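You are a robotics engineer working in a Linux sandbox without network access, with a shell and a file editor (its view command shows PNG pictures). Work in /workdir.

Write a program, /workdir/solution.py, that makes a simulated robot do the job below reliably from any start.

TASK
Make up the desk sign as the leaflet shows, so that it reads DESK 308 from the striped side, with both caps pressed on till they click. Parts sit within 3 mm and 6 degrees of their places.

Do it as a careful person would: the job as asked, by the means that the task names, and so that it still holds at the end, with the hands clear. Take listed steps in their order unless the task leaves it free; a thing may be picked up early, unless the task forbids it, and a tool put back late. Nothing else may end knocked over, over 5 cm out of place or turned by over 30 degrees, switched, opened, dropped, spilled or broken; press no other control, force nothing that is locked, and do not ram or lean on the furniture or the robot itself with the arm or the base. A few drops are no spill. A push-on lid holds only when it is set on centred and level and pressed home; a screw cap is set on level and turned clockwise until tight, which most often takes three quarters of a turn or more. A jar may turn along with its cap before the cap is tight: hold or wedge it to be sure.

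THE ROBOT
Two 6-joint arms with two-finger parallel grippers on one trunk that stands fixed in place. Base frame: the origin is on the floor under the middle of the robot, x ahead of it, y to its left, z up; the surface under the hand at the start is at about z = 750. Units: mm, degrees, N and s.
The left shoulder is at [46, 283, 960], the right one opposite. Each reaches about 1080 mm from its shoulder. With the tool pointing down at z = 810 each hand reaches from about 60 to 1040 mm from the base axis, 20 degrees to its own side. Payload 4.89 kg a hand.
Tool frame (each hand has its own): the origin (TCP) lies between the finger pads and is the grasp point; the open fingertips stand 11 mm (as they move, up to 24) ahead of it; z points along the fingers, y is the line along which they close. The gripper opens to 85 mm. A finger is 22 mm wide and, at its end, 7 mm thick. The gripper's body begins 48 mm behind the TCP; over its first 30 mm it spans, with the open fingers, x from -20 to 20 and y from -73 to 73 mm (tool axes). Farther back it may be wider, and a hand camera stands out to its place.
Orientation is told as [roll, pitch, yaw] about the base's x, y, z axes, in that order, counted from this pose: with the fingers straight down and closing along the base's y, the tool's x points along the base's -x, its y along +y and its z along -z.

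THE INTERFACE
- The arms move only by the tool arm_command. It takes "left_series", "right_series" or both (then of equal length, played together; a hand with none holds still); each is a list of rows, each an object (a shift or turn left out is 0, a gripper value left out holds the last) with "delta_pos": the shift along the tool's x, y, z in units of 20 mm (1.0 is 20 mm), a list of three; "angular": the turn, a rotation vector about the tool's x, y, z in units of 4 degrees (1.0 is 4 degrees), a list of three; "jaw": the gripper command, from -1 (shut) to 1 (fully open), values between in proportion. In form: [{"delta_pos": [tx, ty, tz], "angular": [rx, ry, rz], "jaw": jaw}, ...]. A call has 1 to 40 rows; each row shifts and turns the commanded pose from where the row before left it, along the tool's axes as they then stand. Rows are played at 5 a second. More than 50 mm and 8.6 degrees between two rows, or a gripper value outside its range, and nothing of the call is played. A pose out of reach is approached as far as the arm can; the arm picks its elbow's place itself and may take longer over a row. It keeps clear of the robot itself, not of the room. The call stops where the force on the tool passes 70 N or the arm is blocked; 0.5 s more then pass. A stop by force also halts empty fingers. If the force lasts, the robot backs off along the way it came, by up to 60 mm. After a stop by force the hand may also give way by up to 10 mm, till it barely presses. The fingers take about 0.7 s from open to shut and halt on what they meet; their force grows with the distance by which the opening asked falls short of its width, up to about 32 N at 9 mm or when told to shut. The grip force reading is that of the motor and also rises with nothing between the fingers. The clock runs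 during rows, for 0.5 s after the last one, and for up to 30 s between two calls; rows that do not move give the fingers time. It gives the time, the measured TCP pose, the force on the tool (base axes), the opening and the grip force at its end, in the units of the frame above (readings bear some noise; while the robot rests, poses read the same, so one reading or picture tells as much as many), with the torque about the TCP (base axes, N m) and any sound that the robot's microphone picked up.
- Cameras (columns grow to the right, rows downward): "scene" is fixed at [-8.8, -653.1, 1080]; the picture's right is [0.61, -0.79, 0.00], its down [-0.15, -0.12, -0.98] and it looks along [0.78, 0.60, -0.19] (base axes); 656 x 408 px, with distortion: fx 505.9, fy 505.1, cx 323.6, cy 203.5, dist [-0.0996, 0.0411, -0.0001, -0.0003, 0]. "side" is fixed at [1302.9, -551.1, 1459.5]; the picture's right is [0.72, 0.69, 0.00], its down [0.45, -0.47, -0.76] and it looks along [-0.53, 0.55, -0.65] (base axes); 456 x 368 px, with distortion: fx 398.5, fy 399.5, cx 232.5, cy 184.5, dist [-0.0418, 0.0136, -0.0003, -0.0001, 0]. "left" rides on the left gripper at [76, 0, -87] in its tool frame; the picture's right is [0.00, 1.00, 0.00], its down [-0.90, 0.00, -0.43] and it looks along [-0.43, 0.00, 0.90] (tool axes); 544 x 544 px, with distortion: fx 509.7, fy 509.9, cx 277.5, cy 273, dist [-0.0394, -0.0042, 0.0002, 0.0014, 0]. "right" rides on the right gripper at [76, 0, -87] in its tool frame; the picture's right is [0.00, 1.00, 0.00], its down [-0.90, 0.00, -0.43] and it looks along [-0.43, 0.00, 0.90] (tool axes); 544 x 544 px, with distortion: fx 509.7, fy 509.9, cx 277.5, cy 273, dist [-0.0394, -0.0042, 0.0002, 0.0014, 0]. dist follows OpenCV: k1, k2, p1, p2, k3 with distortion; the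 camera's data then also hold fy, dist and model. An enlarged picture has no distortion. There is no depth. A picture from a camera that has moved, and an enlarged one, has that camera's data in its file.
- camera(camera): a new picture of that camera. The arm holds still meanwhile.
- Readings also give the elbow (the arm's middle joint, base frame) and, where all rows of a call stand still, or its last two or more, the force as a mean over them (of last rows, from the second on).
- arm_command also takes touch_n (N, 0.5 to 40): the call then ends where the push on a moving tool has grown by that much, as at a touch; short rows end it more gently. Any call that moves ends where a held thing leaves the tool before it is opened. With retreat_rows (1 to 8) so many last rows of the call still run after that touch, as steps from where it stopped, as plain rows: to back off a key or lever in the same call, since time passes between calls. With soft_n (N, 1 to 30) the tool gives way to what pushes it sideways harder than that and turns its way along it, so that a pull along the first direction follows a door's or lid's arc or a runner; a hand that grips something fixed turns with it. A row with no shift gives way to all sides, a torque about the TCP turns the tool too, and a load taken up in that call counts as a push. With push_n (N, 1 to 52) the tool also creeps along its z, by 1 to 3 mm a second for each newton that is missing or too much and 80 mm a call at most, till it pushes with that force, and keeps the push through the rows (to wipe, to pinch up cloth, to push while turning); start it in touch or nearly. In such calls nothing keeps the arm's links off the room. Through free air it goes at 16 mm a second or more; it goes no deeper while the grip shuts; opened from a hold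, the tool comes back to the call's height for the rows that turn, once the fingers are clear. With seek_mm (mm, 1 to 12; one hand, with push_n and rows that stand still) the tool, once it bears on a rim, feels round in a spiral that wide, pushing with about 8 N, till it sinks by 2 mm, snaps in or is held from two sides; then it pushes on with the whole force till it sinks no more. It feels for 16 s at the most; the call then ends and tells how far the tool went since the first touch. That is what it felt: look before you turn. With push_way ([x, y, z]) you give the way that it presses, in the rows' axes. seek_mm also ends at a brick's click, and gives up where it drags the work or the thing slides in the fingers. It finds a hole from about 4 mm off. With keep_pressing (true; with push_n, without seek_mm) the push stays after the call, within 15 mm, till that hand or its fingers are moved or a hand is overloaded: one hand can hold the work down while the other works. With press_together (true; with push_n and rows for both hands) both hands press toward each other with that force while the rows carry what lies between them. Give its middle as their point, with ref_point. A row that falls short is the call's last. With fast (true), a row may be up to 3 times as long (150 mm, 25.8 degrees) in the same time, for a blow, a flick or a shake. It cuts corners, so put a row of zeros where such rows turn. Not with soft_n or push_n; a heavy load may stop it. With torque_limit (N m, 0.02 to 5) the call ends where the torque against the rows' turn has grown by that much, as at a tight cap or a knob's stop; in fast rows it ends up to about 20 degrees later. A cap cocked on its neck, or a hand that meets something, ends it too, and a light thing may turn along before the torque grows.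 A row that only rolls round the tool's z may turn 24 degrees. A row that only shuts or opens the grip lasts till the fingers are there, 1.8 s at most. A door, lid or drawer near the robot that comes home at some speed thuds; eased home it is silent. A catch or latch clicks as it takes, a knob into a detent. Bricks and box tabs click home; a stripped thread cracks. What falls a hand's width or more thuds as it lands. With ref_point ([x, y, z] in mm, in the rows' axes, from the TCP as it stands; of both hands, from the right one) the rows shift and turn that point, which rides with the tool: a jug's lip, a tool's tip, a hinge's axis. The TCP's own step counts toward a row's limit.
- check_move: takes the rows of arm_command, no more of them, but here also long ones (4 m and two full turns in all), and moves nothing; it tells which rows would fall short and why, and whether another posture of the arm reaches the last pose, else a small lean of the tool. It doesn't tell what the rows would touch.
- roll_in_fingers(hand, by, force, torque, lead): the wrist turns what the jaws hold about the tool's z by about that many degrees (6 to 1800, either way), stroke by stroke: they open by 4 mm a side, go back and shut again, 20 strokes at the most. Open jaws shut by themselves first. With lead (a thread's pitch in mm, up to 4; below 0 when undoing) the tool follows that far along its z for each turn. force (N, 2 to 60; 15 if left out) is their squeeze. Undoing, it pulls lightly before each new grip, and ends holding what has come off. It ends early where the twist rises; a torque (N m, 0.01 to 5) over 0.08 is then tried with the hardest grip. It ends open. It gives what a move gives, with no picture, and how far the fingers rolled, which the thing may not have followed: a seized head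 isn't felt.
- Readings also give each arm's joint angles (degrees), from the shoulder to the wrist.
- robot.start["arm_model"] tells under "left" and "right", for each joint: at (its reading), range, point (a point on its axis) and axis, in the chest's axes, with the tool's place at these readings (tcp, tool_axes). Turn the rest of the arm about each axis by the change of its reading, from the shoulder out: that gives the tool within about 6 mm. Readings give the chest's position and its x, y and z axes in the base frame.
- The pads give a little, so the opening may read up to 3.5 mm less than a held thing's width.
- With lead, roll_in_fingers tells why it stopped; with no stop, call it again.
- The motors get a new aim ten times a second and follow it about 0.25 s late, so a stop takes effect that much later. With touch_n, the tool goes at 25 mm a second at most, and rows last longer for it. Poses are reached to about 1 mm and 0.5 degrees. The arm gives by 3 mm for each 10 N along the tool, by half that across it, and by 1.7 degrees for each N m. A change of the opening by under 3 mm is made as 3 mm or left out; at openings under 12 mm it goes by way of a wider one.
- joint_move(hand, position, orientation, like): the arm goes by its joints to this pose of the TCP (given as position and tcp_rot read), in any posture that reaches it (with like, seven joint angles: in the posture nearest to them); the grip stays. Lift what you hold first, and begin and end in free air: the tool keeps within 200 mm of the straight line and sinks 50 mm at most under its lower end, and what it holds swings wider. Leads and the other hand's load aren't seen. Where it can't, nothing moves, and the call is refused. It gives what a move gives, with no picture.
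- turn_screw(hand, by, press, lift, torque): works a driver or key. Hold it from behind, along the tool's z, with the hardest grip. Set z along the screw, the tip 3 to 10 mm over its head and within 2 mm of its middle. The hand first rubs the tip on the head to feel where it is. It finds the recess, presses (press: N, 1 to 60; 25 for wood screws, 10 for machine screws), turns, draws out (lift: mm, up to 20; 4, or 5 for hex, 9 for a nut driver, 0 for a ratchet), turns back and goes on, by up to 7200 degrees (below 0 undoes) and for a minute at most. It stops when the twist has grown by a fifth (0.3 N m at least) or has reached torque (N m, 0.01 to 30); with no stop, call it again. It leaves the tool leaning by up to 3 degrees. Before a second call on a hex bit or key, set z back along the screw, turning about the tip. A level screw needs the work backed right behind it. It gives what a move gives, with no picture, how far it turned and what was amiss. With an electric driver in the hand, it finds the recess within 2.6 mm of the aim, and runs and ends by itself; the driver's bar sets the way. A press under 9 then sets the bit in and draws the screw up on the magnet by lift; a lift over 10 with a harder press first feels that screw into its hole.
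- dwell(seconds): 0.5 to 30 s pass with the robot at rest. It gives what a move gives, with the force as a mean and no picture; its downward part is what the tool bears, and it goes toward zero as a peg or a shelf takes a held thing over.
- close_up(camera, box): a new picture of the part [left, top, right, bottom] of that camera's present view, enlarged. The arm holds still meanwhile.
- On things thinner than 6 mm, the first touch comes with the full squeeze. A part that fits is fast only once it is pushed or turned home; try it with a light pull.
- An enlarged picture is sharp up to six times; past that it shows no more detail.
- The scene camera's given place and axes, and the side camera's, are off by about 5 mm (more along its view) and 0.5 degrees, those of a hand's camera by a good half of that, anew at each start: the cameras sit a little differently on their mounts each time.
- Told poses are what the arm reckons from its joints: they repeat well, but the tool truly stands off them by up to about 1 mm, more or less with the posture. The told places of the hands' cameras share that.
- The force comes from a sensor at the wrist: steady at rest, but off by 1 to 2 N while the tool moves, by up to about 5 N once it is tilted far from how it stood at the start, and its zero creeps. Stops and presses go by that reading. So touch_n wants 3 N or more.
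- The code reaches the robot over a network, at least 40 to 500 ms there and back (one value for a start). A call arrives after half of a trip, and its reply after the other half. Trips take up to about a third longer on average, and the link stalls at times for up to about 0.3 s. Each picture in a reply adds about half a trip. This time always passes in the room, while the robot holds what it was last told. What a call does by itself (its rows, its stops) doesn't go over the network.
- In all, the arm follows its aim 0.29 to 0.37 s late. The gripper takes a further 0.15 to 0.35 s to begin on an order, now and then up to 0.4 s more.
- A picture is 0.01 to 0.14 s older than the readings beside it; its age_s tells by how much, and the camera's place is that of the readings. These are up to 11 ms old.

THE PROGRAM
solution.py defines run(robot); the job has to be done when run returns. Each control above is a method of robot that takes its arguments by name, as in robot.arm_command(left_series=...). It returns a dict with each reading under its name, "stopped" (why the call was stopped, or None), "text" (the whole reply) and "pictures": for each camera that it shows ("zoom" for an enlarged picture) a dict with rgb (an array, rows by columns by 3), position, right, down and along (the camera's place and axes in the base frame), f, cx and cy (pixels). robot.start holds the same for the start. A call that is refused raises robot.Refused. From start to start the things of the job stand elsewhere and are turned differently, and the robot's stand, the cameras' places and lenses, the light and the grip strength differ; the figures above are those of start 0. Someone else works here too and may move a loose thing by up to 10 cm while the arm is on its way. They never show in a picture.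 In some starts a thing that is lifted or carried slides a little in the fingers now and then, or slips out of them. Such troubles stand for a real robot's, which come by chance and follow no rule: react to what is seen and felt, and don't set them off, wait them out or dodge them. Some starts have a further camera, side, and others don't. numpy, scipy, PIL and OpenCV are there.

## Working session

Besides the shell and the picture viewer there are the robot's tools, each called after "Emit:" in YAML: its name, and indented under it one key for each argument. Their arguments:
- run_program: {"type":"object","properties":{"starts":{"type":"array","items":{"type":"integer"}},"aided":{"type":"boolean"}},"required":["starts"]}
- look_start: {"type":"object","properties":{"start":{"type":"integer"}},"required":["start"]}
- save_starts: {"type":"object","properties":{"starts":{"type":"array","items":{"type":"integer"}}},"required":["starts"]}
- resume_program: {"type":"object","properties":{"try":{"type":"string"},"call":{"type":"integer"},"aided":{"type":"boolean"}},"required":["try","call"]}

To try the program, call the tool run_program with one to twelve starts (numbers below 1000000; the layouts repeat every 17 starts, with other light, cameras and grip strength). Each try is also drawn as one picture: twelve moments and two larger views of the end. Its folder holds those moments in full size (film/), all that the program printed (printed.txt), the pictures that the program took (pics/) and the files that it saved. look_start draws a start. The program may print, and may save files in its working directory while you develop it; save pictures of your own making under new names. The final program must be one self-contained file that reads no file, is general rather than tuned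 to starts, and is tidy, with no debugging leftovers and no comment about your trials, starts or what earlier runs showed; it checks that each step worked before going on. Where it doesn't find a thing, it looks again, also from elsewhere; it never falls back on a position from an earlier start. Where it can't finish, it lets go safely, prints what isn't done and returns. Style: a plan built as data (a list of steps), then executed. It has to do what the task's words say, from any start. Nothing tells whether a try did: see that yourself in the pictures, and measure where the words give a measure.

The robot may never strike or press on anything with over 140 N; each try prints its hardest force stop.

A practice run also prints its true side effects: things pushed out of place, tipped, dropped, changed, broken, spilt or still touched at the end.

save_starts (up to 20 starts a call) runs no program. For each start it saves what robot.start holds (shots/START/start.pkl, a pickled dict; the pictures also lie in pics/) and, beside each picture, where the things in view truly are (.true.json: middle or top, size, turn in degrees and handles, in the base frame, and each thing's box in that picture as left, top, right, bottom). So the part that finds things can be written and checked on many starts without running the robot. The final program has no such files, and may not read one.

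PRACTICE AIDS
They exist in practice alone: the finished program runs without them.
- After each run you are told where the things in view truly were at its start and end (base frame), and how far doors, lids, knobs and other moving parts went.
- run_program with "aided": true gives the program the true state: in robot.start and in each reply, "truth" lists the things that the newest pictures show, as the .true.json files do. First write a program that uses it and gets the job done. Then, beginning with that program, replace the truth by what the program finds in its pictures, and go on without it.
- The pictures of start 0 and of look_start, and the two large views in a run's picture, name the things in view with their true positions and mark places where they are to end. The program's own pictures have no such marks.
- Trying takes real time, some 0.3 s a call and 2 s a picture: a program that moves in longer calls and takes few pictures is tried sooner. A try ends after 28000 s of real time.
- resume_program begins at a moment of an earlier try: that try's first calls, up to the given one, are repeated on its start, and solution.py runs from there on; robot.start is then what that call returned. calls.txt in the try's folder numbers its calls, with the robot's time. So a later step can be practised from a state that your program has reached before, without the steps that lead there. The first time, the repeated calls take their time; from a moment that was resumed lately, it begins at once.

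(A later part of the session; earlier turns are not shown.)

```bash
cd /workdir && cat src/1_geometry.py src/2_vision.py
```

```text
"""Makes up the desk sign: DESK 3 0 8 into the stand, the top rail over the pins, both caps pressed home.

Everything is found with the hand cameras, by fitting the parts' edges to the pictures. Lengths are
in mm, angles in degrees and forces in N; a pose is a 4 x 4 matrix. In a part's own axes x runs along
the text, z is up, and the printed or striped side faces -y.
"""
import functools
import itertools
from collections import namedtuple
from dataclasses import dataclass, field

import cv2
import numpy as np
from scipy import ndimage
from scipy.optimize import least_squares
from scipy.spatial.transform import Rotation

# ---------------------------------------------------------------------------------------------------
# The plan
# ---------------------------------------------------------------------------------------------------

# The height of the desk, and how far the stand's two pins are from its middle.
DESK = 750.0
PIN = 110.0

# seat: the part's middle in the stand's axes; depth: how far it goes into its slot or onto its pin.
Step = namedtuple('Step', 'name part seat depth clicks')

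PLAN = [
    Step('the DESK tile in its slot', 'DESK', (-58.2, 0, 44), 11, False),
    Step('the 3 tile in its slot', '3', (4.6, 0, 44), 11, False),
    Step('the 0 tile in its slot', '0', (43.4, 0, 44), 11, False),
    Step('the 8 tile in its slot', '8', (82.2, 0, 44), 11, False),
    Step('the top rail on the posts', 'rail', (0, 0, 75), 22, False),
    Step('the left cap pressed on', 'cap', (-PIN, 0, 89.75), 8, True),
    Step('the right cap pressed on', 'cap', (PIN, 0, 89.75), 8, True),
]


class Trouble(Exception):
    """Something did not go as expected; the desk has to be looked over again."""


# A picture that shows too little can also upset the arithmetic; that is met in the same way.
TROUBLES = (Trouble, ValueError, IndexError, cv2.error)


# ---------------------------------------------------------------------------------------------------
# Geometry
# ---------------------------------------------------------------------------------------------------

X, Y, Z = np.eye(3)


def norm(vectors):
    return np.linalg.norm(vectors, axis=-1)


def unit(vectors):
    return vectors / np.maximum(norm(vectors), 1e-9)[..., None]


def frame(position=(0, 0, 0), turn=(0, 0, 0)):
    """A pose from a position and either a rotation vector or a rotation matrix."""
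    pose = np.eye(4)
    pose[:3, :3] = turn if np.ndim(turn) == 2 else cv2.Rodrigues(np.radians(turn))[0]
    pose[:3, 3] = position
    return pose


def inverse(pose):
    return frame(-pose[:3, 3] @ pose[:3, :3], pose[:3, :3].T)


def apply(pose, points):
    return np.asarray(points) @ pose[:3, :3].T + pose[:3, 3]


def shifted(pose, shift):
    return frame(pose[:3, 3] + shift, pose[:3, :3])


def turned(pose, turn, about):
    return frame(about, turn) @ shifted(pose, -np.asarray(about))


def turn_of(pose):
    return Rotation.from_matrix(pose[:3, :3]).as_rotvec(degrees=True)


def bearing(vector):
    return np.degrees(np.arctan2(vector[1], vector[0]))


Box = namedtuple('Box', 'pose half')


def box(corner, opposite):
    return Box(frame(np.add(corner, opposite) / 2), np.abs(np.subtract(opposite, corner)) / 2)


def placed(boxes, pose):
    return [Box(pose @ each.pose, each.half) for each in boxes]


def surface(solid, spacing):
    """A grid of points over the faces of a box, its corners included."""
    grid = np.array(list(itertools.product(
        *(np.linspace(-half, half, 2 + int(2 * half / spacing)) for half in solid.half))))
    return apply(solid.pose, grid[(np.abs(grid) >= solid.half - 1e-6).any(axis=1)])


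def distances(points, boxes):
    """For each point, the distance to the nearest box (0 inside one)."""
    nearest = np.full(len(points), np.inf)
    for pose, half in boxes:
        outside = np.abs((points - pose[:3, 3]) @ pose[:3, :3]) - half
        nearest = np.minimum(nearest, norm(np.maximum(outside, 0)))
    return nearest


def near(boxes, point, reach):
    return [solid for solid in boxes if distances(point[None], [solid])[0] < reach]


def hidden(points, eye, boxes, inset=0.0):
    """For each point, whether a box lies between it and the eye."""
    covered = np.zeros(len(points), bool)
    for pose, half in boxes:
        start = (points - pose[:3, 3]) @ pose[:3, :3]
        way = (eye - points) @ pose[:3, :3] + 1e-9
        low, high = (inset - half - start) / way, (half - inset - start) / way
        enter, leave = np.minimum(low, high).max(axis=1), np.maximum(low, high).min(axis=1)
        covered |= (enter < leave) & (leave > 0) & (enter < 1)
    return covered


# ---------------------------------------------------------------------------------------------------
# The shapes of the things
# ---------------------------------------------------------------------------------------------------

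def line(start, end, spacing, dark=None):
    """Samples of an edge, as rows of: point, direction, way to its dark side (zero if not known)."""
    start, end = np.array(start, float), np.array(end, float)
    count = max(1, round(norm(end - start) / spacing))
    points = start + (np.arange(count)[:, None] + 0.5) / count * (end - start)
    inward = 0 * points if dark is None else unit(dark - points)
    return np.hstack([points, np.tile(unit(end - start), (count, 1)), inward])


def loop(corners, dark=False):
    """Samples round a closed outline; short sides are sampled more densely than long ones."""
    corners = np.array(corners, float)
    return np.vstack([line(a, b, np.clip(norm(b - a) / 14, 0.9, 6), corners.mean(axis=0) if dark else None)
                      for a, b in zip(corners, np.roll(corners, 1, axis=0))])


def rectangle(x0, x1, y0, y1, z, dark=False):
    return loop([(x0, y0, z), (x1, y0, z), (x1, y1, z), (x0, y1, z)], dark)


def ring(middle, radius, count):
    angles = np.arange(count) * 2 * np.pi / count
    return middle + radius * np.stack([np.cos(angles), np.sin(angles), 0 * angles], axis=1)


def creases(solid, inset):
    """Samples of the twelve edges of a box."""
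    x, y, z = solid.half - inset
    rows = [rectangle(-x, x, -y, y, level) for level in (-z, z)]
    rows += [line((a, b, -z), (a, b, z), z / 6) for a in (-x, x) for b in (-y, y)]
    return np.vstack(rows) + np.r_[solid.pose[:3, 3], np.zeros(6)]


@dataclass(eq=False)
class Shape:
    """A dark convex thing is known by the outline of its hull, any other by its marked edges."""
    boxes: list
    edges: np.ndarray = None
    hull: np.ndarray = None

    @property
    def half(self):
        return self.boxes[0].half

    def outline(self, camera):
        """Edge samples as seen by a camera whose pose is given in the shape's axes."""
        if self.hull is None:
            return self.edges
        seen = apply(inverse(camera), self.hull)
        flat = 1000 * seen[:, :2] / np.maximum(seen[:, 2:], 1)
        return loop(self.hull[cv2.convexHull(flat.astype(np.float32), returnPoints=False)[:, 0]], dark=True)


def stand_shape():
    posts = [box((side * PIN - 8, -8, 12), (side * PIN + 8, 8, 68)) for side in (-1, 1)]
    pins = [box((side * PIN - 3, -3, 68), (side * PIN + 3, 3, 90)) for side in (-1, 1)]
    edges = [rectangle(-118, 118, -31, -23, 12.2, dark=True)] + [creases(post, 0.15) for post in posts]
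    edges += [line((-102, y, 27), (102, y, 27), 8) for y in (-7.65, 7.65)]
    edges += [rectangle(a, b, -2.8, 2.8, 27) for a, b in ((-100.6, -15.8), (-13.8, 23), (25, 61.8), (63.8, 100.6))]
    return Shape([box((-128, -36, 0), (128, 36, 12)), box((-103, -8, 10), (103, 8, 27))] + posts + pins,
                 edges=np.vstack(edges))


def tile_shape(width):
    half = np.array([width / 2, 2.5, 28])
    corners = np.array(list(itertools.product((-1, 1), repeat=3)))
    return Shape([box(-half, half)], hull=np.vstack([corners * (half - 0.55 * (1 - axis)) for axis in (X, Y, Z)]))


def rail_shape():
    bar = box((-118, -8, -7), (118, 8, 7))
    holes = [loop(ring((x, 0, z), 3.35, 20), dark=True) for x in (-PIN, PIN) for z in (-7, 7)]
    return Shape([bar], edges=np.vstack([creases(bar, 0.25)] + holes))


def cap_shape():
    profile = ((7.9, -7.75), (7.9, 5.2), (7.4, 6.4), (4.5, 7.4), (1, 7.75))
    return Shape([box((-7.8, -7.8, -7.75), (7.8, 7.8, 7.75))],
                 hull=np.vstack([ring(z * Z, radius, 40) for radius, z in profile]))


def block_shape(length):
    wood = box((-length / 2, -24, 0), (length / 2, 24, 18))
    return Shape([wood], edges=creases(wood, 0.3))


STAND, RAIL, CAP = stand_shape(), rail_shape(), cap_shape()
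WORD_TILE, DIGIT_TILE = tile_shape(84), tile_shape(36)
TILES = (WORD_TILE, DIGIT_TILE)
STRIPE = box((-118, -31, 12), (118, -23, 12.4))
RAILED_STAND = Shape(STAND.boxes + placed(RAIL.boxes, frame(75 * Z)),
                     edges=np.vstack([STAND.edges, creases(placed(RAIL.boxes, frame(75 * Z))[0], 0.25)]))
BLOCK_SLOTS = {
    block_shape(210): ((-75, DIGIT_TILE), (0, WORD_TILE), (75, DIGIT_TILE)),
    block_shape(170): ((-55, DIGIT_TILE), (0, DIGIT_TILE), (55, DIGIT_TILE)),
}


def shape_of(part):
    return {'DESK': WORD_TILE, 'rail': RAIL, 'cap': CAP}.get(part, DIGIT_TILE)


@dataclass(eq=False)
class Thing:
    """label: what it is or what it reads, if that is known; holder: boxes round the hand that has it."""
    shape: Shape
    pose: np.ndarray
    label: str = ''
    holder: list = field(default_factory=list)

    @property
    def name(self):
        return f'{self.label} tile'.strip() if self.shape in TILES else self.label

    @property
    def position(self):
        return self.pose[:3, 3]

    @property
    def corners(self):
        return np.vstack([surface(solid, 1000) for solid in solids([self])])


def solids(things):
    return [solid for thing in things for solid in placed(thing.shape.boxes, thing.pose)]


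def fingertip(opening):
    """How far the fingertips stand ahead of the TCP."""
    return np.sqrt(57 ** 2 - (opening / 2 - 6) ** 2) - 33


def gripper_boxes(opening):
    """The gripper in its tool's axes, the two pads first."""
    gap, tip = opening / 2, fingertip(opening)
    finger = [(11, gap, gap + 7, tip - 37.5, tip), (8, gap + 7, gap + 13, tip - 40, tip - 6),
              (14, gap + 0.5, gap + 29, tip - 56, tip - 37), (19.5, min(gap + 1, 7), max(gap + 14, 20), -84, tip - 56),
              (6, 20, max(63, gap + 32), -94, tip - 50)]
    return ([box((-x, side * y0, z0), (x, side * y1, z1)) for x, y0, y1, z0, z1 in finger for side in (-1, 1)]
            + [box((-20, -42, -100), (20, 42, -48)), box((-38, -38, -190), (38, 38, -100)),
               box((-55, -17, -122), (-30, 17, -84))])


CAMERA = frame((76, 0, -87), np.array([[0, 1, 0], [-0.9025, 0, -0.4307], [-0.4307, 0, 0.9025]]).T)
CAMERA_BOX = Box(CAMERA @ frame((0, 0, -14)), np.array([15, 14, 14]))

# Where chair, partition and divider may be.
ROOM = [box((0, -900, 0), (410, 900, DESK + 125)), box((1215, -900, 0), (1500, 900, DESK + 290)),
        box((480, -900, 0), (1500, -690, DESK + 225))]
# ---------------------------------------------------------------------------------------------------
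# Pictures, and fitting shapes to them
# ---------------------------------------------------------------------------------------------------

# The cells into which the desk is divided.
CELL = 2.0
GRID = np.stack(np.meshgrid(np.arange(370, 1250, CELL), np.arange(-690, 690, CELL), [DESK], indexing='ij'), -1)[:, :, 0]


class View:
    """An undistorted picture. mount, the true camera in the told camera's axes, is shared with the hand."""

    def __init__(self, picture, mount, blockers):
        axes = np.array([picture['right'], picture['down'], picture['along']]).T
        self.told = frame(picture['position'], Rotation.from_matrix(axes).as_matrix())
        self.mount, self.blockers = mount, blockers
        self.focal = picture['f']
        self.centre = np.array([picture['cx'], picture['cy']]) - 0.5
        self.rgb = np.ascontiguousarray(picture['rgb'], np.uint8)

    @property
    def camera(self):
        return self.told @ self.mount

    @property
    def eye(self):
        return self.camera[:3, 3]

    def scale(self, point):
        """Pixels to the mm at a point."""
        return self.focal / max((point - self.eye) @ self.camera[:3, 2], 30)

    def project(self, points, camera=None):
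        seen = apply(inverse(self.camera if camera is None else camera), points)
        return seen[..., :2] / np.maximum(seen[..., 2:], 1) * self.focal + self.centre

    def ray(self, pixels):
        flat = (np.asarray(pixels) - self.centre) / self.focal
        return unit(flat @ self.camera[:3, :2].T + self.camera[:3, 2])

    def ground(self, pixels, height):
        """Where the pixels' rays meet the level plane so far above the desk."""
        way = self.ray(pixels)
        return self.eye + way * (DESK + height - self.eye[2]) / np.minimum(way[..., 2:], -0.05)

    def beside(self, boxes, margin):
        """1 where the picture shows none of the boxes."""
        rows, columns = self.rgb.shape[:2]
        pixels = np.stack(np.meshgrid(np.arange(1.5, columns, 4), np.arange(1.5, rows, 4)), axis=-1)
        covered = hidden(self.eye + 2000 * self.ray(pixels).reshape(-1, 3), self.eye, boxes, -margin)
        return np.uint8(cv2.resize(np.float32(covered).reshape(pixels.shape[:2]), (columns, rows)) < 0.1)

    def clear(self):
        """1 where the picture shows something else than the gripper or its own rim."""
        return np.pad(self.beside(self.blockers, 1.2)[3:-3, 3:-3], 3)

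    def desk_colour(self):
        return np.float32(np.percentile(cv2.GaussianBlur(self.rgb, (0, 0), 0.8)[self.clear > 0], 75, axis=0))

    @property
    def shades(self):
        """Red, green and blue as shares of the desk's."""
        return cv2.split(cv2.GaussianBlur(self.rgb / self.desk_colour, (0, 0), 0.8))

    def filled(self, mask):
        """A mask with print and glints filled in."""
        patches = ndimage.label(~mask)[0]
        small = np.bincount(patches.ravel()) < 500 * self.scale(self.ground(self.centre, 20)) ** 2
        return (mask | small[patches]) * self.clear

    def darker(self, share):
        return self.filled(self.shades[0] < share)

    def dark(self):
        """1 where the picture is as dark as tiles and caps are."""
        return self.darker(0.52)

    def navy(self):
        """1 where the picture has the tiles' colour."""
        red, green, blue = (cv2.blur(shade, (3, 3)) + 0.03 for shade in self.shades)
        core = ndimage.binary_opening((blue > 0.6 * (red + green)) & (red < 0.75))
        return self.filled(ndimage.binary_dilation(core, iterations=3) & (red < 0.75))

    def rims(self):
        """For 16 directions, the pixels to the nearest edge at which something dark ends in that direction."""
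        red = self.shades[0]
        shade = np.log(cv2.GaussianBlur(red, (0, 0), 0.8) + 0.1)
        right, down = (np.int16(1000 * cv2.Sobel(shade, cv2.CV_32F, *order)) for order in ((1, 0), (0, 1)))
        edges = (cv2.Canny(right, down, 160, 360, L2gradient=True) > 0) & (cv2.erode(red, np.ones((5, 5))) < 0.7)
        others = (~edges | (np.cos(np.arctan2(down, right) - angle) < 0.92) for angle in np.arange(16) * np.pi / 8)
        gaps = (cv2.distanceTransform(np.uint8(each), cv2.DIST_L2, 3) for each in others)
        return np.stack([np.float16(gap.clip(0, 999)) for gap in gaps])

    def sees(self, points, boxes=()):
        return (self.value(self.clear, points) > 0) & ~hidden(points, self.eye, boxes, 0.45)

    def value(self, image, points):
        """An image's values at the pixels that show the points."""
        pixels = np.clip(np.rint(self.project(points)), 0, np.array(image.shape[1::-1]) - 1).astype(int)
        return image[pixels[..., 1], pixels[..., 0]]

    def sample(self, pixels):
        """The picture's colours at a two-dimensional array of pixels."""
        colours = cv2.remap(self.rgb, np.float32(pixels), None, cv2.INTER_LINEAR, borderMode=cv2.BORDER_REPLICATE)
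        return np.float32(colours)

    def chart(self, image, height):
        """An image's values at the cells of the grid, raised by a height."""
        lens = np.array([[self.focal, 0, self.centre[0]], [0, self.focal, self.centre[1]], [0, 0, 1]])
        warp = lens @ self.camera[:3, :3].T @ np.c_[CELL * Y, CELL * X, GRID[0, 0] + height * Z - self.eye]
        flags = cv2.INTER_LINEAR | cv2.WARP_INVERSE_MAP
        return cv2.warpPerspective(np.float32(image), warp, GRID.shape[1::-1], flags=flags)


def nudged(pose, change):
    """The pose after a small shift and turn in its own axes."""
    return pose @ frame(change[:3], change[3:])


class Trace:
    """How strong an edge the picture has at each distance across a shape's visible edges."""

    STEP = 0.5
    FAINT = 0.018

    def __init__(self, view, shape, pose, reach, boxes):
        rows = shape.outline(inverse(pose) @ view.camera)
        own = placed(shape.boxes, pose) if shape.hull is None else []
        rows = rows[view.sees(apply(pose, rows[:, :3]), list(boxes) + own)]
        self.view, self.points = view, rows[:, :3]
        if not len(rows):
            return
        self.scale = view.scale(apply(pose, self.points.mean(axis=0)))
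        self.pixels = view.project(apply(pose, self.points))
        along = unit(view.project(apply(pose, self.points + 0.1 * rows[:, 3:6])) - self.pixels)
        self.across = along[:, ::-1] * (1, -1)
        darker = np.sign(self.offsets(view.project(apply(pose, self.points + 0.1 * rows[:, 6:]))))
        self.slopes = np.stack([self.offsets(view.project(apply(nudged(pose, change), self.points))) / 0.1
                                for change in 0.1 * np.eye(6)], axis=1)

        self.middle = int((reach * self.scale + 5) / self.STEP)
        steps = np.arange(-self.middle, self.middle + 1) * self.STEP
        lines = self.pixels[:, None] + steps[:, None] * self.across[:, None]
        profile = np.mean([view.sample(lines + side * along[:, None]) for side in (-1.5, -0.5, 0.5, 1.5)], axis=0)
        rise = ndimage.gaussian_filter1d(profile, 1.6, axis=1, order=1) / self.STEP
        rise /= profile.mean(axis=(1, 2), keepdims=True) + 40
        self.strength = np.sqrt((rise ** 2).mean(axis=2)) * (darker[:, None] * rise.sum(axis=2) <= 0)

    def offsets(self, pixels):
        return ((pixels - self.pixels) * self.across).sum(axis=1)

    def merit(self, changes, slack):
        """For each change of pose, how many samples come within slack (mm) of an edge."""
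        clear = self.strength ** 2 / (self.strength ** 2 + (2.5 * self.FAINT) ** 2)
        width = 1 + 2 * int(slack * self.scale / self.STEP)
        clear = ndimage.uniform_filter1d(ndimage.maximum_filter1d(clear, width, axis=1), width, axis=1)
        index = np.rint(changes @ self.slopes.T / self.STEP + self.middle).astype(int)
        return clear[np.arange(len(clear)), np.clip(index, 0, 2 * self.middle)].sum(axis=1)

    def snap(self, slack):
        """Picks the edge that is strong and near for each sample; found is nan where there is none."""
        low, mid, high = self.strength[:, :-2], self.strength[:, 1:-1], self.strength[:, 2:]
        place = np.arange(1 - self.middle, self.middle) + (low - high) / np.minimum(2 * (low - 2 * mid + high), -1e-9)
        away = place * self.STEP / max(slack * self.scale, 1.2)
        peaks = (mid > low) & (mid >= high) & (mid > self.FAINT) & (np.abs(away) < 2)
        best = np.arange(len(mid)), np.where(peaks, mid / (1 + away ** 2), 0).argmax(axis=1)
        self.found = np.where(peaks[best], place[best] * self.STEP, np.nan)
        return self

    def misses(self, pose, camera=None):
        """Pixels between the shape's edges at this pose and the edges found; nan where there is none."""
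        return self.offsets(self.view.project(apply(pose, self.points), camera)) - self.found

    def hits(self, pose):
        return np.abs(self.misses(pose)) < max(0.9, 0.35 * self.scale)


def trace_all(views, shape, pose, reach, boxes):
    traces = [Trace(view, shape, pose, reach, boxes) for view in views]
    return [trace for trace in traces if len(trace.points) >= 8]


def solve(misses, spread):
    """The changes, each about as large as its spread, that bring the misses to zero, outliers aside."""
    spread = np.array(spread, float)
    free = np.eye(len(spread))[spread > 0] * spread

    def residuals(values):
        off = np.nan_to_num(np.concatenate(misses(values @ free))) / 0.5
        return np.r_[np.sign(off) * np.sqrt(np.log1p(off ** 2)), 2 * values]

    def slopes(values):
        here = residuals(values)
        return np.stack([(residuals(values + step) - here) / 1e-4 for step in 1e-4 * np.eye(len(free))], axis=1)

    return least_squares(residuals, np.zeros(len(free)), slopes, max_nfev=30).x @ free


# support: the share of the visible edge samples that were found; weakest: the same for the worst-fixed direction.
Fit = namedtuple('Fit', 'pose support weakest samples traces', defaults=(0.0, 0.0, 0, ()))


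def quality(found):
    return found.support + found.weakest


def fit(shape, pose, views, spread, boxes=()):
    """Fits a shape to the views. spread: how far off the pose may be along and about its own axes."""
    spread = np.array(spread, float)
    lever = np.radians([norm(np.delete(shape.half, axis)) for axis in range(3)])
    doubt = max(spread[:3].max(), (spread[3:] * lever).max())
    random = np.random.default_rng(0)
    share = 1.0
    while share * doubt > 0.7:
        traces = trace_all(views, shape, pose, 2 * share * doubt, boxes)
        if not traces:
            return Fit(pose)
        changes = random.uniform(-share, share, (2500, 6)) * spread
        for scatter in (share / 5, share / 10, 0):
            best = changes[sum(trace.merit(changes, share * doubt / 9) for trace in traces).argsort()[-50:]]
            changes = random.normal(best.repeat(20, axis=0), scatter * spread).clip(-share * spread, share * spread)
        pose = nudged(pose, best[-1])
        share /= 3
    for slack in (0.6, 0.3):
        traces = [trace.snap(slack) for trace in trace_all(views, shape, pose, 2 * slack, boxes)]
        if not traces:
            return Fit(pose)
        pose = nudged(pose, solve(lambda change: [trace.misses(nudged(pose, change)) for trace in traces], spread))
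    hits = np.concatenate([trace.hits(pose) for trace in traces])
    weight = unit(np.vstack([trace.slopes[:, :3] for trace in traces]))[:, spread[:3] >= 1] ** 2
    weakest = (hits @ weight / (weight.sum(axis=0) + 0.5)).min(initial=1.0)
    return Fit(pose, hits.mean(), weakest, len(hits), traces)


def calibrate(fits, mount):
    """Corrects a camera's mount so that fits of one level thing from several sides agree; gives its pose."""
    traces = [each.traces[0] for each in fits]
    pose = frame(np.r_[fits[0].pose[:2, 3], DESK], bearing(fits[0].pose[:3, 0]) * Z)

    def misses(change):
        return [trace.misses(nudged(pose, change[:6]), trace.view.told @ nudged(mount, change[6:])) for trace in traces]

    spread = np.array([20, 20, 0.3, 0, 0, 5, 4, 4, 6, 0.4, 0.4, 0.4])
    rough = solve(lambda change: [each / 12 for each in misses(change)], spread)
    change = rough + solve(lambda change: misses(rough + change), spread / 4)
    mount[:] = nudged(mount, change[6:])
    return nudged(pose, change[:6])
```

```bash
cd /workdir && cat src/3_finding.py
```

```text
# ---------------------------------------------------------------------------------------------------
# Finding the things
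# ---------------------------------------------------------------------------------------------------

# The tiles' print, 2 mm to a character; its middle lies 4 mm above the tile's.
PRINT = """
    ...#####...  ...#####...  ...#####...  .#########.  ...#####...  ............................
    ..#######..  ..#######..  .########..  .#########.  ..#######..  ............................
    .#########.  .#########.  .#########.  .#########.  .#########.  ............................
    .###...###.  .###...###.  .###...###.  .###.......  .###...###.  ............................
    .......###.  ####...####  .###...###.  .###.......  .###.......  .#####...####..####..##..##.
    ......###..  ###.....###  .####.####.  .########..  .###.###...  .######..##...##.###.##.##..
    ....####...  ###.....###  ..#######..  .#########.  .#########.  .#...##..#....###....##.##..
    ....#####..  ###.....###  .#########.  .####..###.  .#########.  .#....#..####..####..####...
    ......####.  ###.....###  .###...###.  .......####  .###...###.  .#...##..##......###.####...
    .......###.  ####...####  .###...###.  .......####  .###...###.  .##..##..#....##..##.##.##..
    .###...###.  .###...###.  .###...###.  .###...###.  .###...###.  .#####...####..####..##..##.
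    .#########.  .#########.  .#########.  .#########.  .#########.  .###.....####...##....#...#.
    ..#######..  ..#######..  .########..  ..#######..  ..#######..  ............................
    ...#####...  ...#####...  ...#####...  ...#####...  ...#####...  ............................
"""
GLYPHS = {label: np.float32([[mark == '#' for mark in row] for row in rows]) for label, rows in
          zip(('3', '0', '8', '5', '6', 'DESK'), zip(*(row.split() for row in PRINT.strip().splitlines())))}


def raised_print(views):
    """Points above the desk at which print is matched between two views."""
    sift = cv2.SIFT_create(contrastThreshold=0.02)
    features = [(view, *sift.detectAndCompute(np.uint8(view.rgb.mean(axis=2)), view.clear)) for view in views]
    points = []
    for (a, keys_a, marks_a), (b, keys_b, marks_b) in itertools.combinations(features, 2):
        if min(len(keys_a), len(keys_b)) < 2 or norm(a.eye - b.eye) < 150:
            continue
        for match, second in cv2.BFMatcher().knnMatch(marks_a, marks_b, k=2):
            if match.distance < 0.75 * second.distance:
                rays = np.c_[a.ray(keys_a[match.queryIdx].pt), -b.ray(keys_b[match.trainIdx].pt)]
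                ranges = np.linalg.lstsq(rays, b.eye - a.eye, rcond=None)[0]
                point = a.eye + ranges[0] * rays[:, 0]
                if norm(rays @ ranges + a.eye - b.eye) < 10 and 150 < ranges[0] < 1100 and 20 < point[2] - DESK < 280:
                    points.append(point)
    return np.array(points)


def densest(values, width):
    """For each value, whether it is among the most that lie within that width of one another."""
    ordered = np.sort(values)
    first = ordered[(np.searchsorted(ordered, ordered + width) - np.arange(len(values))).argmax()]
    return (values >= first) & (values < first + width)


def find_leaflet(points):
    """The leaflet as a leaning slab through points of its print; a list of one or none."""
    if len(points) < 100:
        return []
    faces = []
    for heading in range(0, 360, 2):
        axes = (frame(turn=heading * Z) @ frame(turn=-25 * X))[:3, :3]
        face = points[densest(points @ axes[:, 0], 390)] @ axes
        faces.append((face[densest(face[:, 1], 12)], axes))
    face, axes = max(faces, key=lambda each: len(each[0]))
    depth, (left, right) = face[:, 1].mean(), np.percentile(face[:, 0], (1, 99))
    middle = axes @ ((left + right) / 2, depth, (DESK + 133 - depth * axes[2, 1]) / axes[2, 2])
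    half = np.clip(420 - (right - left) / 2, 215, 270)
    return [Thing(Shape([box((-half, -6, -150), (half, 150, 152))]), frame(middle, axes), 'leaflet')]


def edge_chart(views, height):
    """For eight directions, how well the views agree on an edge over each cell of the desk, at a height."""
    total, count = np.zeros((8, *GRID.shape[:2]), np.float32), 0.5
    for view in views:
        valid = cv2.erode(np.floor(view.chart(view.clear, height)), np.ones((5, 5)))
        shade = cv2.GaussianBlur(np.log(view.chart(view.rgb.mean(axis=2), height) + 20), (0, 0), 0.6)
        size, angle = cv2.cartToPolar(*np.gradient(shade))
        size = valid * size ** 2 / (size ** 2 + 0.04 ** 2)
        for index, layer in enumerate(total):
            agreement = np.maximum(-np.cos(2 * angle - np.float32(index * np.pi / 4)), 0)
            layer += cv2.dilate(size * agreement ** 2, None)
        count = count + valid
    return np.uint16(100 * total / count)


def likely_poses(shape, views, boxes, lift=0.0):
    """Poses at which the level edges of a shape match the views, best first, none of them within a box."""
    rows = shape.edges[(np.abs(shape.edges[:, 5]) < 0.1) & (shape.edges[:, 2] > 1)]
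    rows = rows[::max(1, len(rows) // 100)]
    heights = np.rint(rows[:, 2] + lift)
    rim = int(norm(rows[:, :2]).max() / CELL) + 2
    charts = {height: np.pad(edge_chart(views, height), ((0, 0), (rim, rim), (rim, rim))) for height in set(heights)}
    size = GRID.shape[:2]
    best, headings = np.zeros(size, np.uint16), np.zeros(size)
    for heading in np.arange(0, 360 if shape is STAND else 180, 2.0):
        pose = frame(turn=heading * Z)
        cells = np.rint(apply(pose, rows[:, :3])[:, :2] / CELL).astype(int) + rim
        directions = np.rint(bearing(apply(pose, rows[:, 3:6]).T) / 22.5).astype(int) % 8
        score = np.zeros(size, np.uint16)
        for height, direction, (row, column) in zip(heights, directions, cells):
            score += charts[height][direction, row:row + size[0], column:column + size[1]]
        headings[score > best] = heading
        best = np.maximum(best, score)
    peaks = np.argwhere((best == ndimage.maximum_filter(best, 15)) & (best > 0.5 * best.max()))
    peaks = [tuple(peak) for peak in peaks[distances(GRID[tuple(peaks.T)] + (lift + 3) * Z, boxes) > 0]]
    return [frame(GRID[peak] + lift * Z, headings[peak] * Z) for peak in sorted(peaks, key=best.item)[:-6:-1]]


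def level_spread(pose, shift, turn):
    """The freedom of a thing that stays on what it lies on."""
    up = np.arange(3) == np.abs(pose[2, :3]).argmax()
    return np.r_[shift * ~up, turn * up]


def darkness(points, views, masks, boxes):
    """For each point, the share of the views of it whose masks mark it dark, and the number of those views."""
    seen = np.array([view.sees(points, boxes) for view in views])
    dark = np.array([view.value(mask, points) for view, mask in zip(views, masks)])
    return (dark * seen).sum(axis=0) / np.maximum(seen.sum(axis=0), 1), seen.sum(axis=0)


def is_wood(thing, views):
    points = surface(solids([thing])[0], 8)
    colours = np.vstack([view.value(view.rgb, points[view.sees(points)]) / np.percentile(view.rgb, 70, axis=(0, 1))
                         for view in views])
    return np.mean(colours[:, 0] > 1.35 * colours[:, 2]) > 0.35


def find_blocks(views, known):
    """The slotted blocks, and the tiles that stand in them."""
    boxes, things = solids(known), []
    fits = [(shape, fit(shape, pose, views, (4, 4, 0, 0, 0, 2), boxes)) for shape in BLOCK_SLOTS
            for pose in likely_poses(shape, views, boxes) if is_wood(Thing(shape, pose), views)]
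    for shape, found in sorted(fits, key=lambda each: -quality(each[1])):
        block = Thing(shape, found.pose, 'block')
        if any(thing.shape is shape or norm(thing.position - block.position) < 45 for thing in things):
            continue
        things.append(block)
        for x, tile_shape in BLOCK_SLOTS[shape]:
            tile = Thing(tile_shape, block.pose @ frame((x, 0, 34)))
            face = surface(Box(tile.pose @ frame(10 * Z), tile_shape.half - (3, 2.5, 13)), 5)
            if darkness(face, views, [view.dark for view in views], boxes)[0].mean() > 0.5:
                read_tile(tile, views, boxes)
                things.append(tile)
    return things


def find_rail(views, known):
    """The rail, upright or on its side, on the desk or lying across something; a list of one or none."""
    boxes, fits = solids(known), []
    for lift, rise, tilt in ((7.5, 0.5, 0), (19, 10, 9), (36, 12, 18), (76, 10, 9), (91, 8, 6)):
        for pose, roll in itertools.product(likely_poses(RAIL, views, ROOM + boxes, lift), (0, 90)):
            spread = (12, rise, 15, 0, 5, tilt) if roll else (12, 15, rise, 0, tilt, 5)
            found = fit(RAIL, pose @ frame(turn=roll * X), views, spread, boxes)
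            outside = (distances(apply(found.pose, np.outer(np.linspace(-115, 115, 24), X)), boxes) > 0.5).all()
            if outside and found.support > 0.4 and found.weakest > 0.3:
                fits.append(found)
        if any(each.weakest > 0.52 for each in fits):
            break
    return [Thing(RAIL, each.pose, 'rail') for each in sorted(fits, key=lambda each: each.weakest)[-1:]]


def find_spots(views, masks, known, alike_boxes, agreement):
    """What the masks mark besides the known things that look alike: upright caps as such, all else as spots."""
    boxes = solids(known)
    strange = [cv2.morphologyEx(mask * view.beside(alike_boxes, 2), cv2.MORPH_OPEN, np.ones((4, 4)))
               for view, mask in zip(views, masks)]
    heights = np.arange(4, 100, 5)
    solid = np.zeros((len(heights), *GRID.shape[:2]), bool)
    for layer, height in zip(solid, heights):
        patches = ndimage.label(sum(view.chart(mask, height) for view, mask in zip(views, strange)) > 1.4)[0]
        chosen = (np.bincount(patches.ravel()) < 6000)[patches]
        share, count = darkness(GRID[chosen] + height * Z, views, masks, boxes)
        layer[chosen] = (share > agreement) & (count >= 2) & (distances(GRID[chosen] + height * Z, boxes) > 2)
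    groups = ndimage.label(ndimage.binary_dilation(solid, np.ones((1, 3, 3))), np.ones((3, 3, 3)))[0][solid]
    levels, rows, columns = np.nonzero(solid)
    cells, things = GRID[rows, columns] + np.outer(heights[levels], Z), []
    for points in sorted((cells[groups == index] for index in set(groups)), key=len, reverse=True):
        low, high = points.min(axis=0) - 3, points.max(axis=0) + 3
        borne = np.minimum(distances(points, boxes), points[:, 2] - DESK).min() < 8
        if len(points) < 50 or not borne or (high - low).max() > 140:
            continue
        foot = points[points[:, 2] < low[2] + 9].mean(axis=0)
        cap = fit(CAP, frame(np.r_[foot[:2], DESK + CAP.half[2]]), views, (4, 4, 0, 0, 0, 0), boxes)
        if cap.weakest > 0.5 and (high - low).max() < 45 and not near(boxes, cap.pose[:3, 3], 4):
            things.append(Thing(CAP, cap.pose, 'cap'))
        else:
            _, level, areas = np.unique(points[:, 2], return_inverse=True, return_counts=True)
            middle = np.average(points, axis=0, weights=areas[level] ** 3.0)
            things.append(Thing(Shape([box(low - middle, high - middle)]), frame(middle), 'spot'))
    return things


def find_strays(views, stand, known):
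    """Caps and fallen tiles: first what is navy, then what is very dark and stout, very dark, or fairly dark."""
    things, black = [], [view.darker(0.47) for view in views]
    disc = cv2.getStructuringElement(cv2.MORPH_ELLIPSE, (9, 9))
    for masks, stand_boxes, agreement in (([view.navy for view in views], [STRIPE], 0.7),
                                          ([cv2.morphologyEx(mask, cv2.MORPH_OPEN, disc) for mask in black], [], 0.78),
                                          (black, [], 0.78),
                                          ([view.darker(0.62) for view in views], STAND.boxes, 0.65)):
        dark_parts = solids(each for each in known + things if each.shape.edges is None)
        things += find_spots(views, masks, known + things, placed(stand_boxes, stand.pose) + dark_parts, agreement)
    return things


def read_tile(tile, views, boxes):
    """Reads a tile's print and turns its axes to match; the label is left empty if no print is seen."""
    readings = [(0.5, '', tile.pose)]
    for view, turn, (label, glyph) in itertools.product(views, (0 * X, 180 * X, 180 * Y, 180 * Z), GLYPHS.items()):
        pose = tile.pose @ frame(turn=turn)
        facing = -pose[:3, 1] @ unit(view.eye - tile.position)
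        if shape_of(label) is not tile.shape or facing < 0.3:
            continue
        model = cv2.GaussianBlur(np.pad(np.kron(glyph, np.ones((2, 2), np.float32)), 2), (0, 0), 0.9)
        down, across = np.indices(np.add(model.shape, 6))
        points = apply(pose, np.stack([across - across.mean(), 0 * down - 2.5, 4 + down.mean() - down], axis=-1))
        if view.sees(points[::4, ::4].reshape(-1, 3), boxes).mean() > 0.85:
            face = view.sample(view.project(points))[..., 1]
            readings.append((cv2.matchTemplate(face, model, cv2.TM_CCOEFF_NORMED).max(), label, pose))
    _, tile.label, tile.pose = max(readings, key=lambda reading: reading[0])


def read_cap(cap, views, boxes):
    """Turns a cap's axes over if the black of its hole shows at the top, or fails to show at the bottom."""
    ends = [(view, end) for view in views for end in (-1, 1) if view.sees(cap.position[None], boxes)[0]]
    if ends:
        view, end = max(ends, key=lambda each: each[1] * cap.pose[:3, 2] @ unit(each[0].eye - cap.position))
        face = np.vstack([ring(7 * end * Z, radius, 8 * radius) for radius in range(1, 6)])
        black, grey = np.percentile(view.value(view.shades[1], apply(cap.pose, face)), (10, 65))
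        if (black < 0.38 * grey) == (end > 0):
            cap.pose = fit(CAP, cap.pose @ frame(-Z, 180 * X), views, (1, 1, 2, 2, 2, 0), boxes).pose


def read_rail(rail, views, boxes):
    """Turns a rail's axes over if the dark line of its groove shows at the top, or fails to show at the bottom."""
    along, across = np.meshgrid(np.arange(-90, 91, 4.0), np.arange(-6, 6.1, 0.5))
    upright = 0
    for view, end in itertools.product(views, (-1, 1)):
        points = apply(rail.pose, np.stack([along, across, 0 * along + 7 * end], axis=-1))
        seen = view.sees(points[12], boxes)
        if seen.sum() > 10 and end * rail.pose[:3, 2] @ unit(view.eye - rail.position) > 0.3:
            profile = np.median(view.value(view.shades[1], points[:, seen]), axis=1)
            middle = np.abs(across[:, 0]) < 3.8
            upright += end * (profile[middle].min() / np.median(profile[~middle]) - 0.78)
    if upright < 0:
        rail.pose = rail.pose @ frame(turn=180 * X)


def may_be_tile(shape, pose, views, boxes):
    """Whether a tile at this pose would be mostly outside the boxes, where the views show some navy."""
    faces = surface(Box(pose, 0.85 * shape.half), 6)
    share, count = darkness(faces, views, [view.navy for view in views], boxes)
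    return share @ count > 0.17 * count.sum() and np.mean(distances(faces, boxes) == 0) < 0.33


def tile_poses(middle, views, boxes):
    """A few (shape, pose) near a point at which a tile's outline follows the edges in all views."""
    cells = middle + 3 * (np.indices((61, 61, 61)).reshape(3, -1).T - 30)
    seen = [view.sees(cells, boxes) for view in views]
    dark, count = darkness(cells, views, [view.darker(0.72) for view in views], boxes)
    unlikely = np.where(count > 0, 1 - dark, 0.5) + (cells[:, 2] < DESK - 2) + (distances(cells, boxes) == 0)
    shares = np.linspace(0.1, 0.9, 4)[:, None, None, None]

    def cell(points):
        return np.clip(np.rint((points - middle) / 3).astype(int) + 30, 0, 60) @ (61 * 61, 61, 1)

    def misfit(shape, turns, places, reach):
        corners = (shape.half * [(1, 0, 1), (1, 0, -1), (-1, 0, -1), (-1, 0, 1)]) @ turns.transpose(0, 2, 1)
        cost = unlikely[cell(places[:, None] + 0.8 * shares * corners)].mean(axis=(0, 2)) / 2
        corners = corners + places[:, None]
        rim = cell(corners + shares * (np.roll(corners, 1, axis=1) - corners))
        for view, visible in zip(views, seen):
            pixels = view.project(corners)
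            sides = np.roll(pixels, 1, axis=1) - pixels
            out = unit(sides)[..., ::-1] * (1, -1)
            out *= np.sign((out * (pixels - pixels.mean(axis=1, keepdims=True))).sum(axis=2, keepdims=True))
            behind = view.project(corners + 2.3 * turns[:, None, :, 1])
            thick = np.abs((out * (behind - pixels)).sum(axis=2, keepdims=True))
            spots = np.clip(pixels + thick * out + shares * sides + 0.5, 0, len(view.rgb) - 1).astype(int)
            way = np.rint(np.arctan2(out[..., 1], out[..., 0]) * 8 / np.pi).astype(int) % 16
            off = np.minimum(view.rims[way, spots[..., 1], spots[..., 0]] / (reach * view.scale(middle)), 1)
            cost += np.where(visible[rim], off, 0.65).mean(axis=(0, 2)) / len(views)
        return cost

    random, found = np.random.default_rng(0), []
    for shape in TILES:
        turns = Rotation.random(60000, random).as_matrix()
        places = random.normal(middle - 8 * Z, (11, 11, 17), (len(turns), 3))
        batches = zip(np.split(turns, 10), np.split(places, 10))
        kept = np.concatenate([misfit(shape, *batch, 14) for batch in batches]).argsort()[:500]
        for reach in np.geomspace(14, 2, 16):
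            size = (24 * len(kept), 3)
            jitter = Rotation.from_rotvec(random.normal(0, reach / 90, size)).as_matrix()
            turns = jitter @ turns[kept].repeat(24, axis=0)
            places = random.normal(places[kept].repeat(24, axis=0), reach / 5)
            costs = misfit(shape, turns, places, reach).reshape(-1, 24)
            winners = 24 * np.arange(len(costs)) + costs.argmin(axis=1)
            kept = winners[costs.min(axis=1).argsort()[:int(0.8 * len(costs))]]
        found += [(shape, frame(places[index], turns[index])) for index in kept[:2]]
    return [each for each in found if may_be_tile(*each, views, boxes)]


def cap_poses(middle, boxes):
    """(shape, pose) for the ways in which a cap can rest at a place, on the desk or on what is below it."""
    column = np.linspace(middle, np.r_[middle[:2], DESK], 100)
    place = np.r_[middle[:2], column[distances(column, boxes) == 0, 2].max(initial=DESK) + CAP.half[2]]
    headings = {0: [0], 30: range(0, 360, 45), 60: range(0, 360, 24), 90: range(0, 180, 20)}
    return [(CAP, frame(place, heading * Z) @ frame(turn=tilt * Y)) for tilt in headings for heading in headings[tilt]]


def rested(shape, pose):
    """The pose made exactly level where it nearly is, and then set on the desk or a block's slot if it is near."""
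    if shape is CAP and abs(pose[2, 2]) < 0.98:
        pose = pose @ frame(turn=bearing(pose[2, :3]) * Z)
    axis = np.abs(pose[2, :3]).argmax()
    lean = np.degrees(np.cross(pose[:3, axis] * np.sign(pose[2, axis]), Z))
    if norm(lean) > {CAP: 12, RAIL: 1.5}.get(shape, 4):
        return pose
    pose = turned(pose, lean, pose[:3, 3])
    gap = pose[2, 3] - shape.half[axis] - DESK
    drop = min(gap, gap - 6, key=abs)
    return shifted(pose, -drop * Z) if abs(drop) < 2.5 else pose


def identify(thing, views, boxes):
    """Settles what a thing is and how it lies, from close views of it; tells whether that worked."""
    boxes = near(boxes, thing.position, 160)
    spreads = {RAIL: (6, 6, 6, 2, 2, 2), CAP: (3, 3, 3, 8, 8, 0), **dict.fromkeys(TILES, (3, 3, 2, 3, 3, 3))}

    def guesses():
        if thing.shape is RAIL:
            asides = np.outer((0, 13, -13), np.cross(Z, thing.pose[:3, 0]))
            yield [(RAIL, shifted(thing.pose, aside) @ frame(turn=roll * X)) for aside in asides for roll in (0, 90)]
            return
        if thing.shape in spreads:
            yield [(thing.shape, thing.pose)]
        yield cap_poses(thing.position, boxes) + tile_poses(thing.position, views, boxes)

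    for group in guesses():
        fits = [(shape, fit(shape, pose, views, spreads[shape], boxes)) for shape, pose in group]
        fits = [(shape, each) for shape, each in fits if each.support > (0.7 if shape is CAP else 0.5)
                and each.weakest > 0.35 and each.samples > 22 * len(views)]
        if fits:
            shape, best = max(fits, key=lambda each: (each[1].support - 0.45) * each[1].samples + 40 * each[1].weakest)
            thing.shape, thing.pose, thing.label = shape, best.pose, {RAIL: 'rail', CAP: 'cap'}.get(shape, '')
            {RAIL: read_rail, CAP: read_cap}.get(shape, read_tile)(thing, views, boxes)
            thing.pose = rested(shape, thing.pose)
            return True
    return False


def free_radius(views):
    """For each cell, how far round it the views show nothing but bare desk."""
    bright = sum(view.chart(view.clear - view.dark, 0) for view in views)
    seen = sum(view.chart(view.clear, 0) for view in views)
    return CELL * ndimage.distance_transform_edt(np.pad(bright > 0.7 * seen + 0.1, 1))[1:-1, 1:-1]
```

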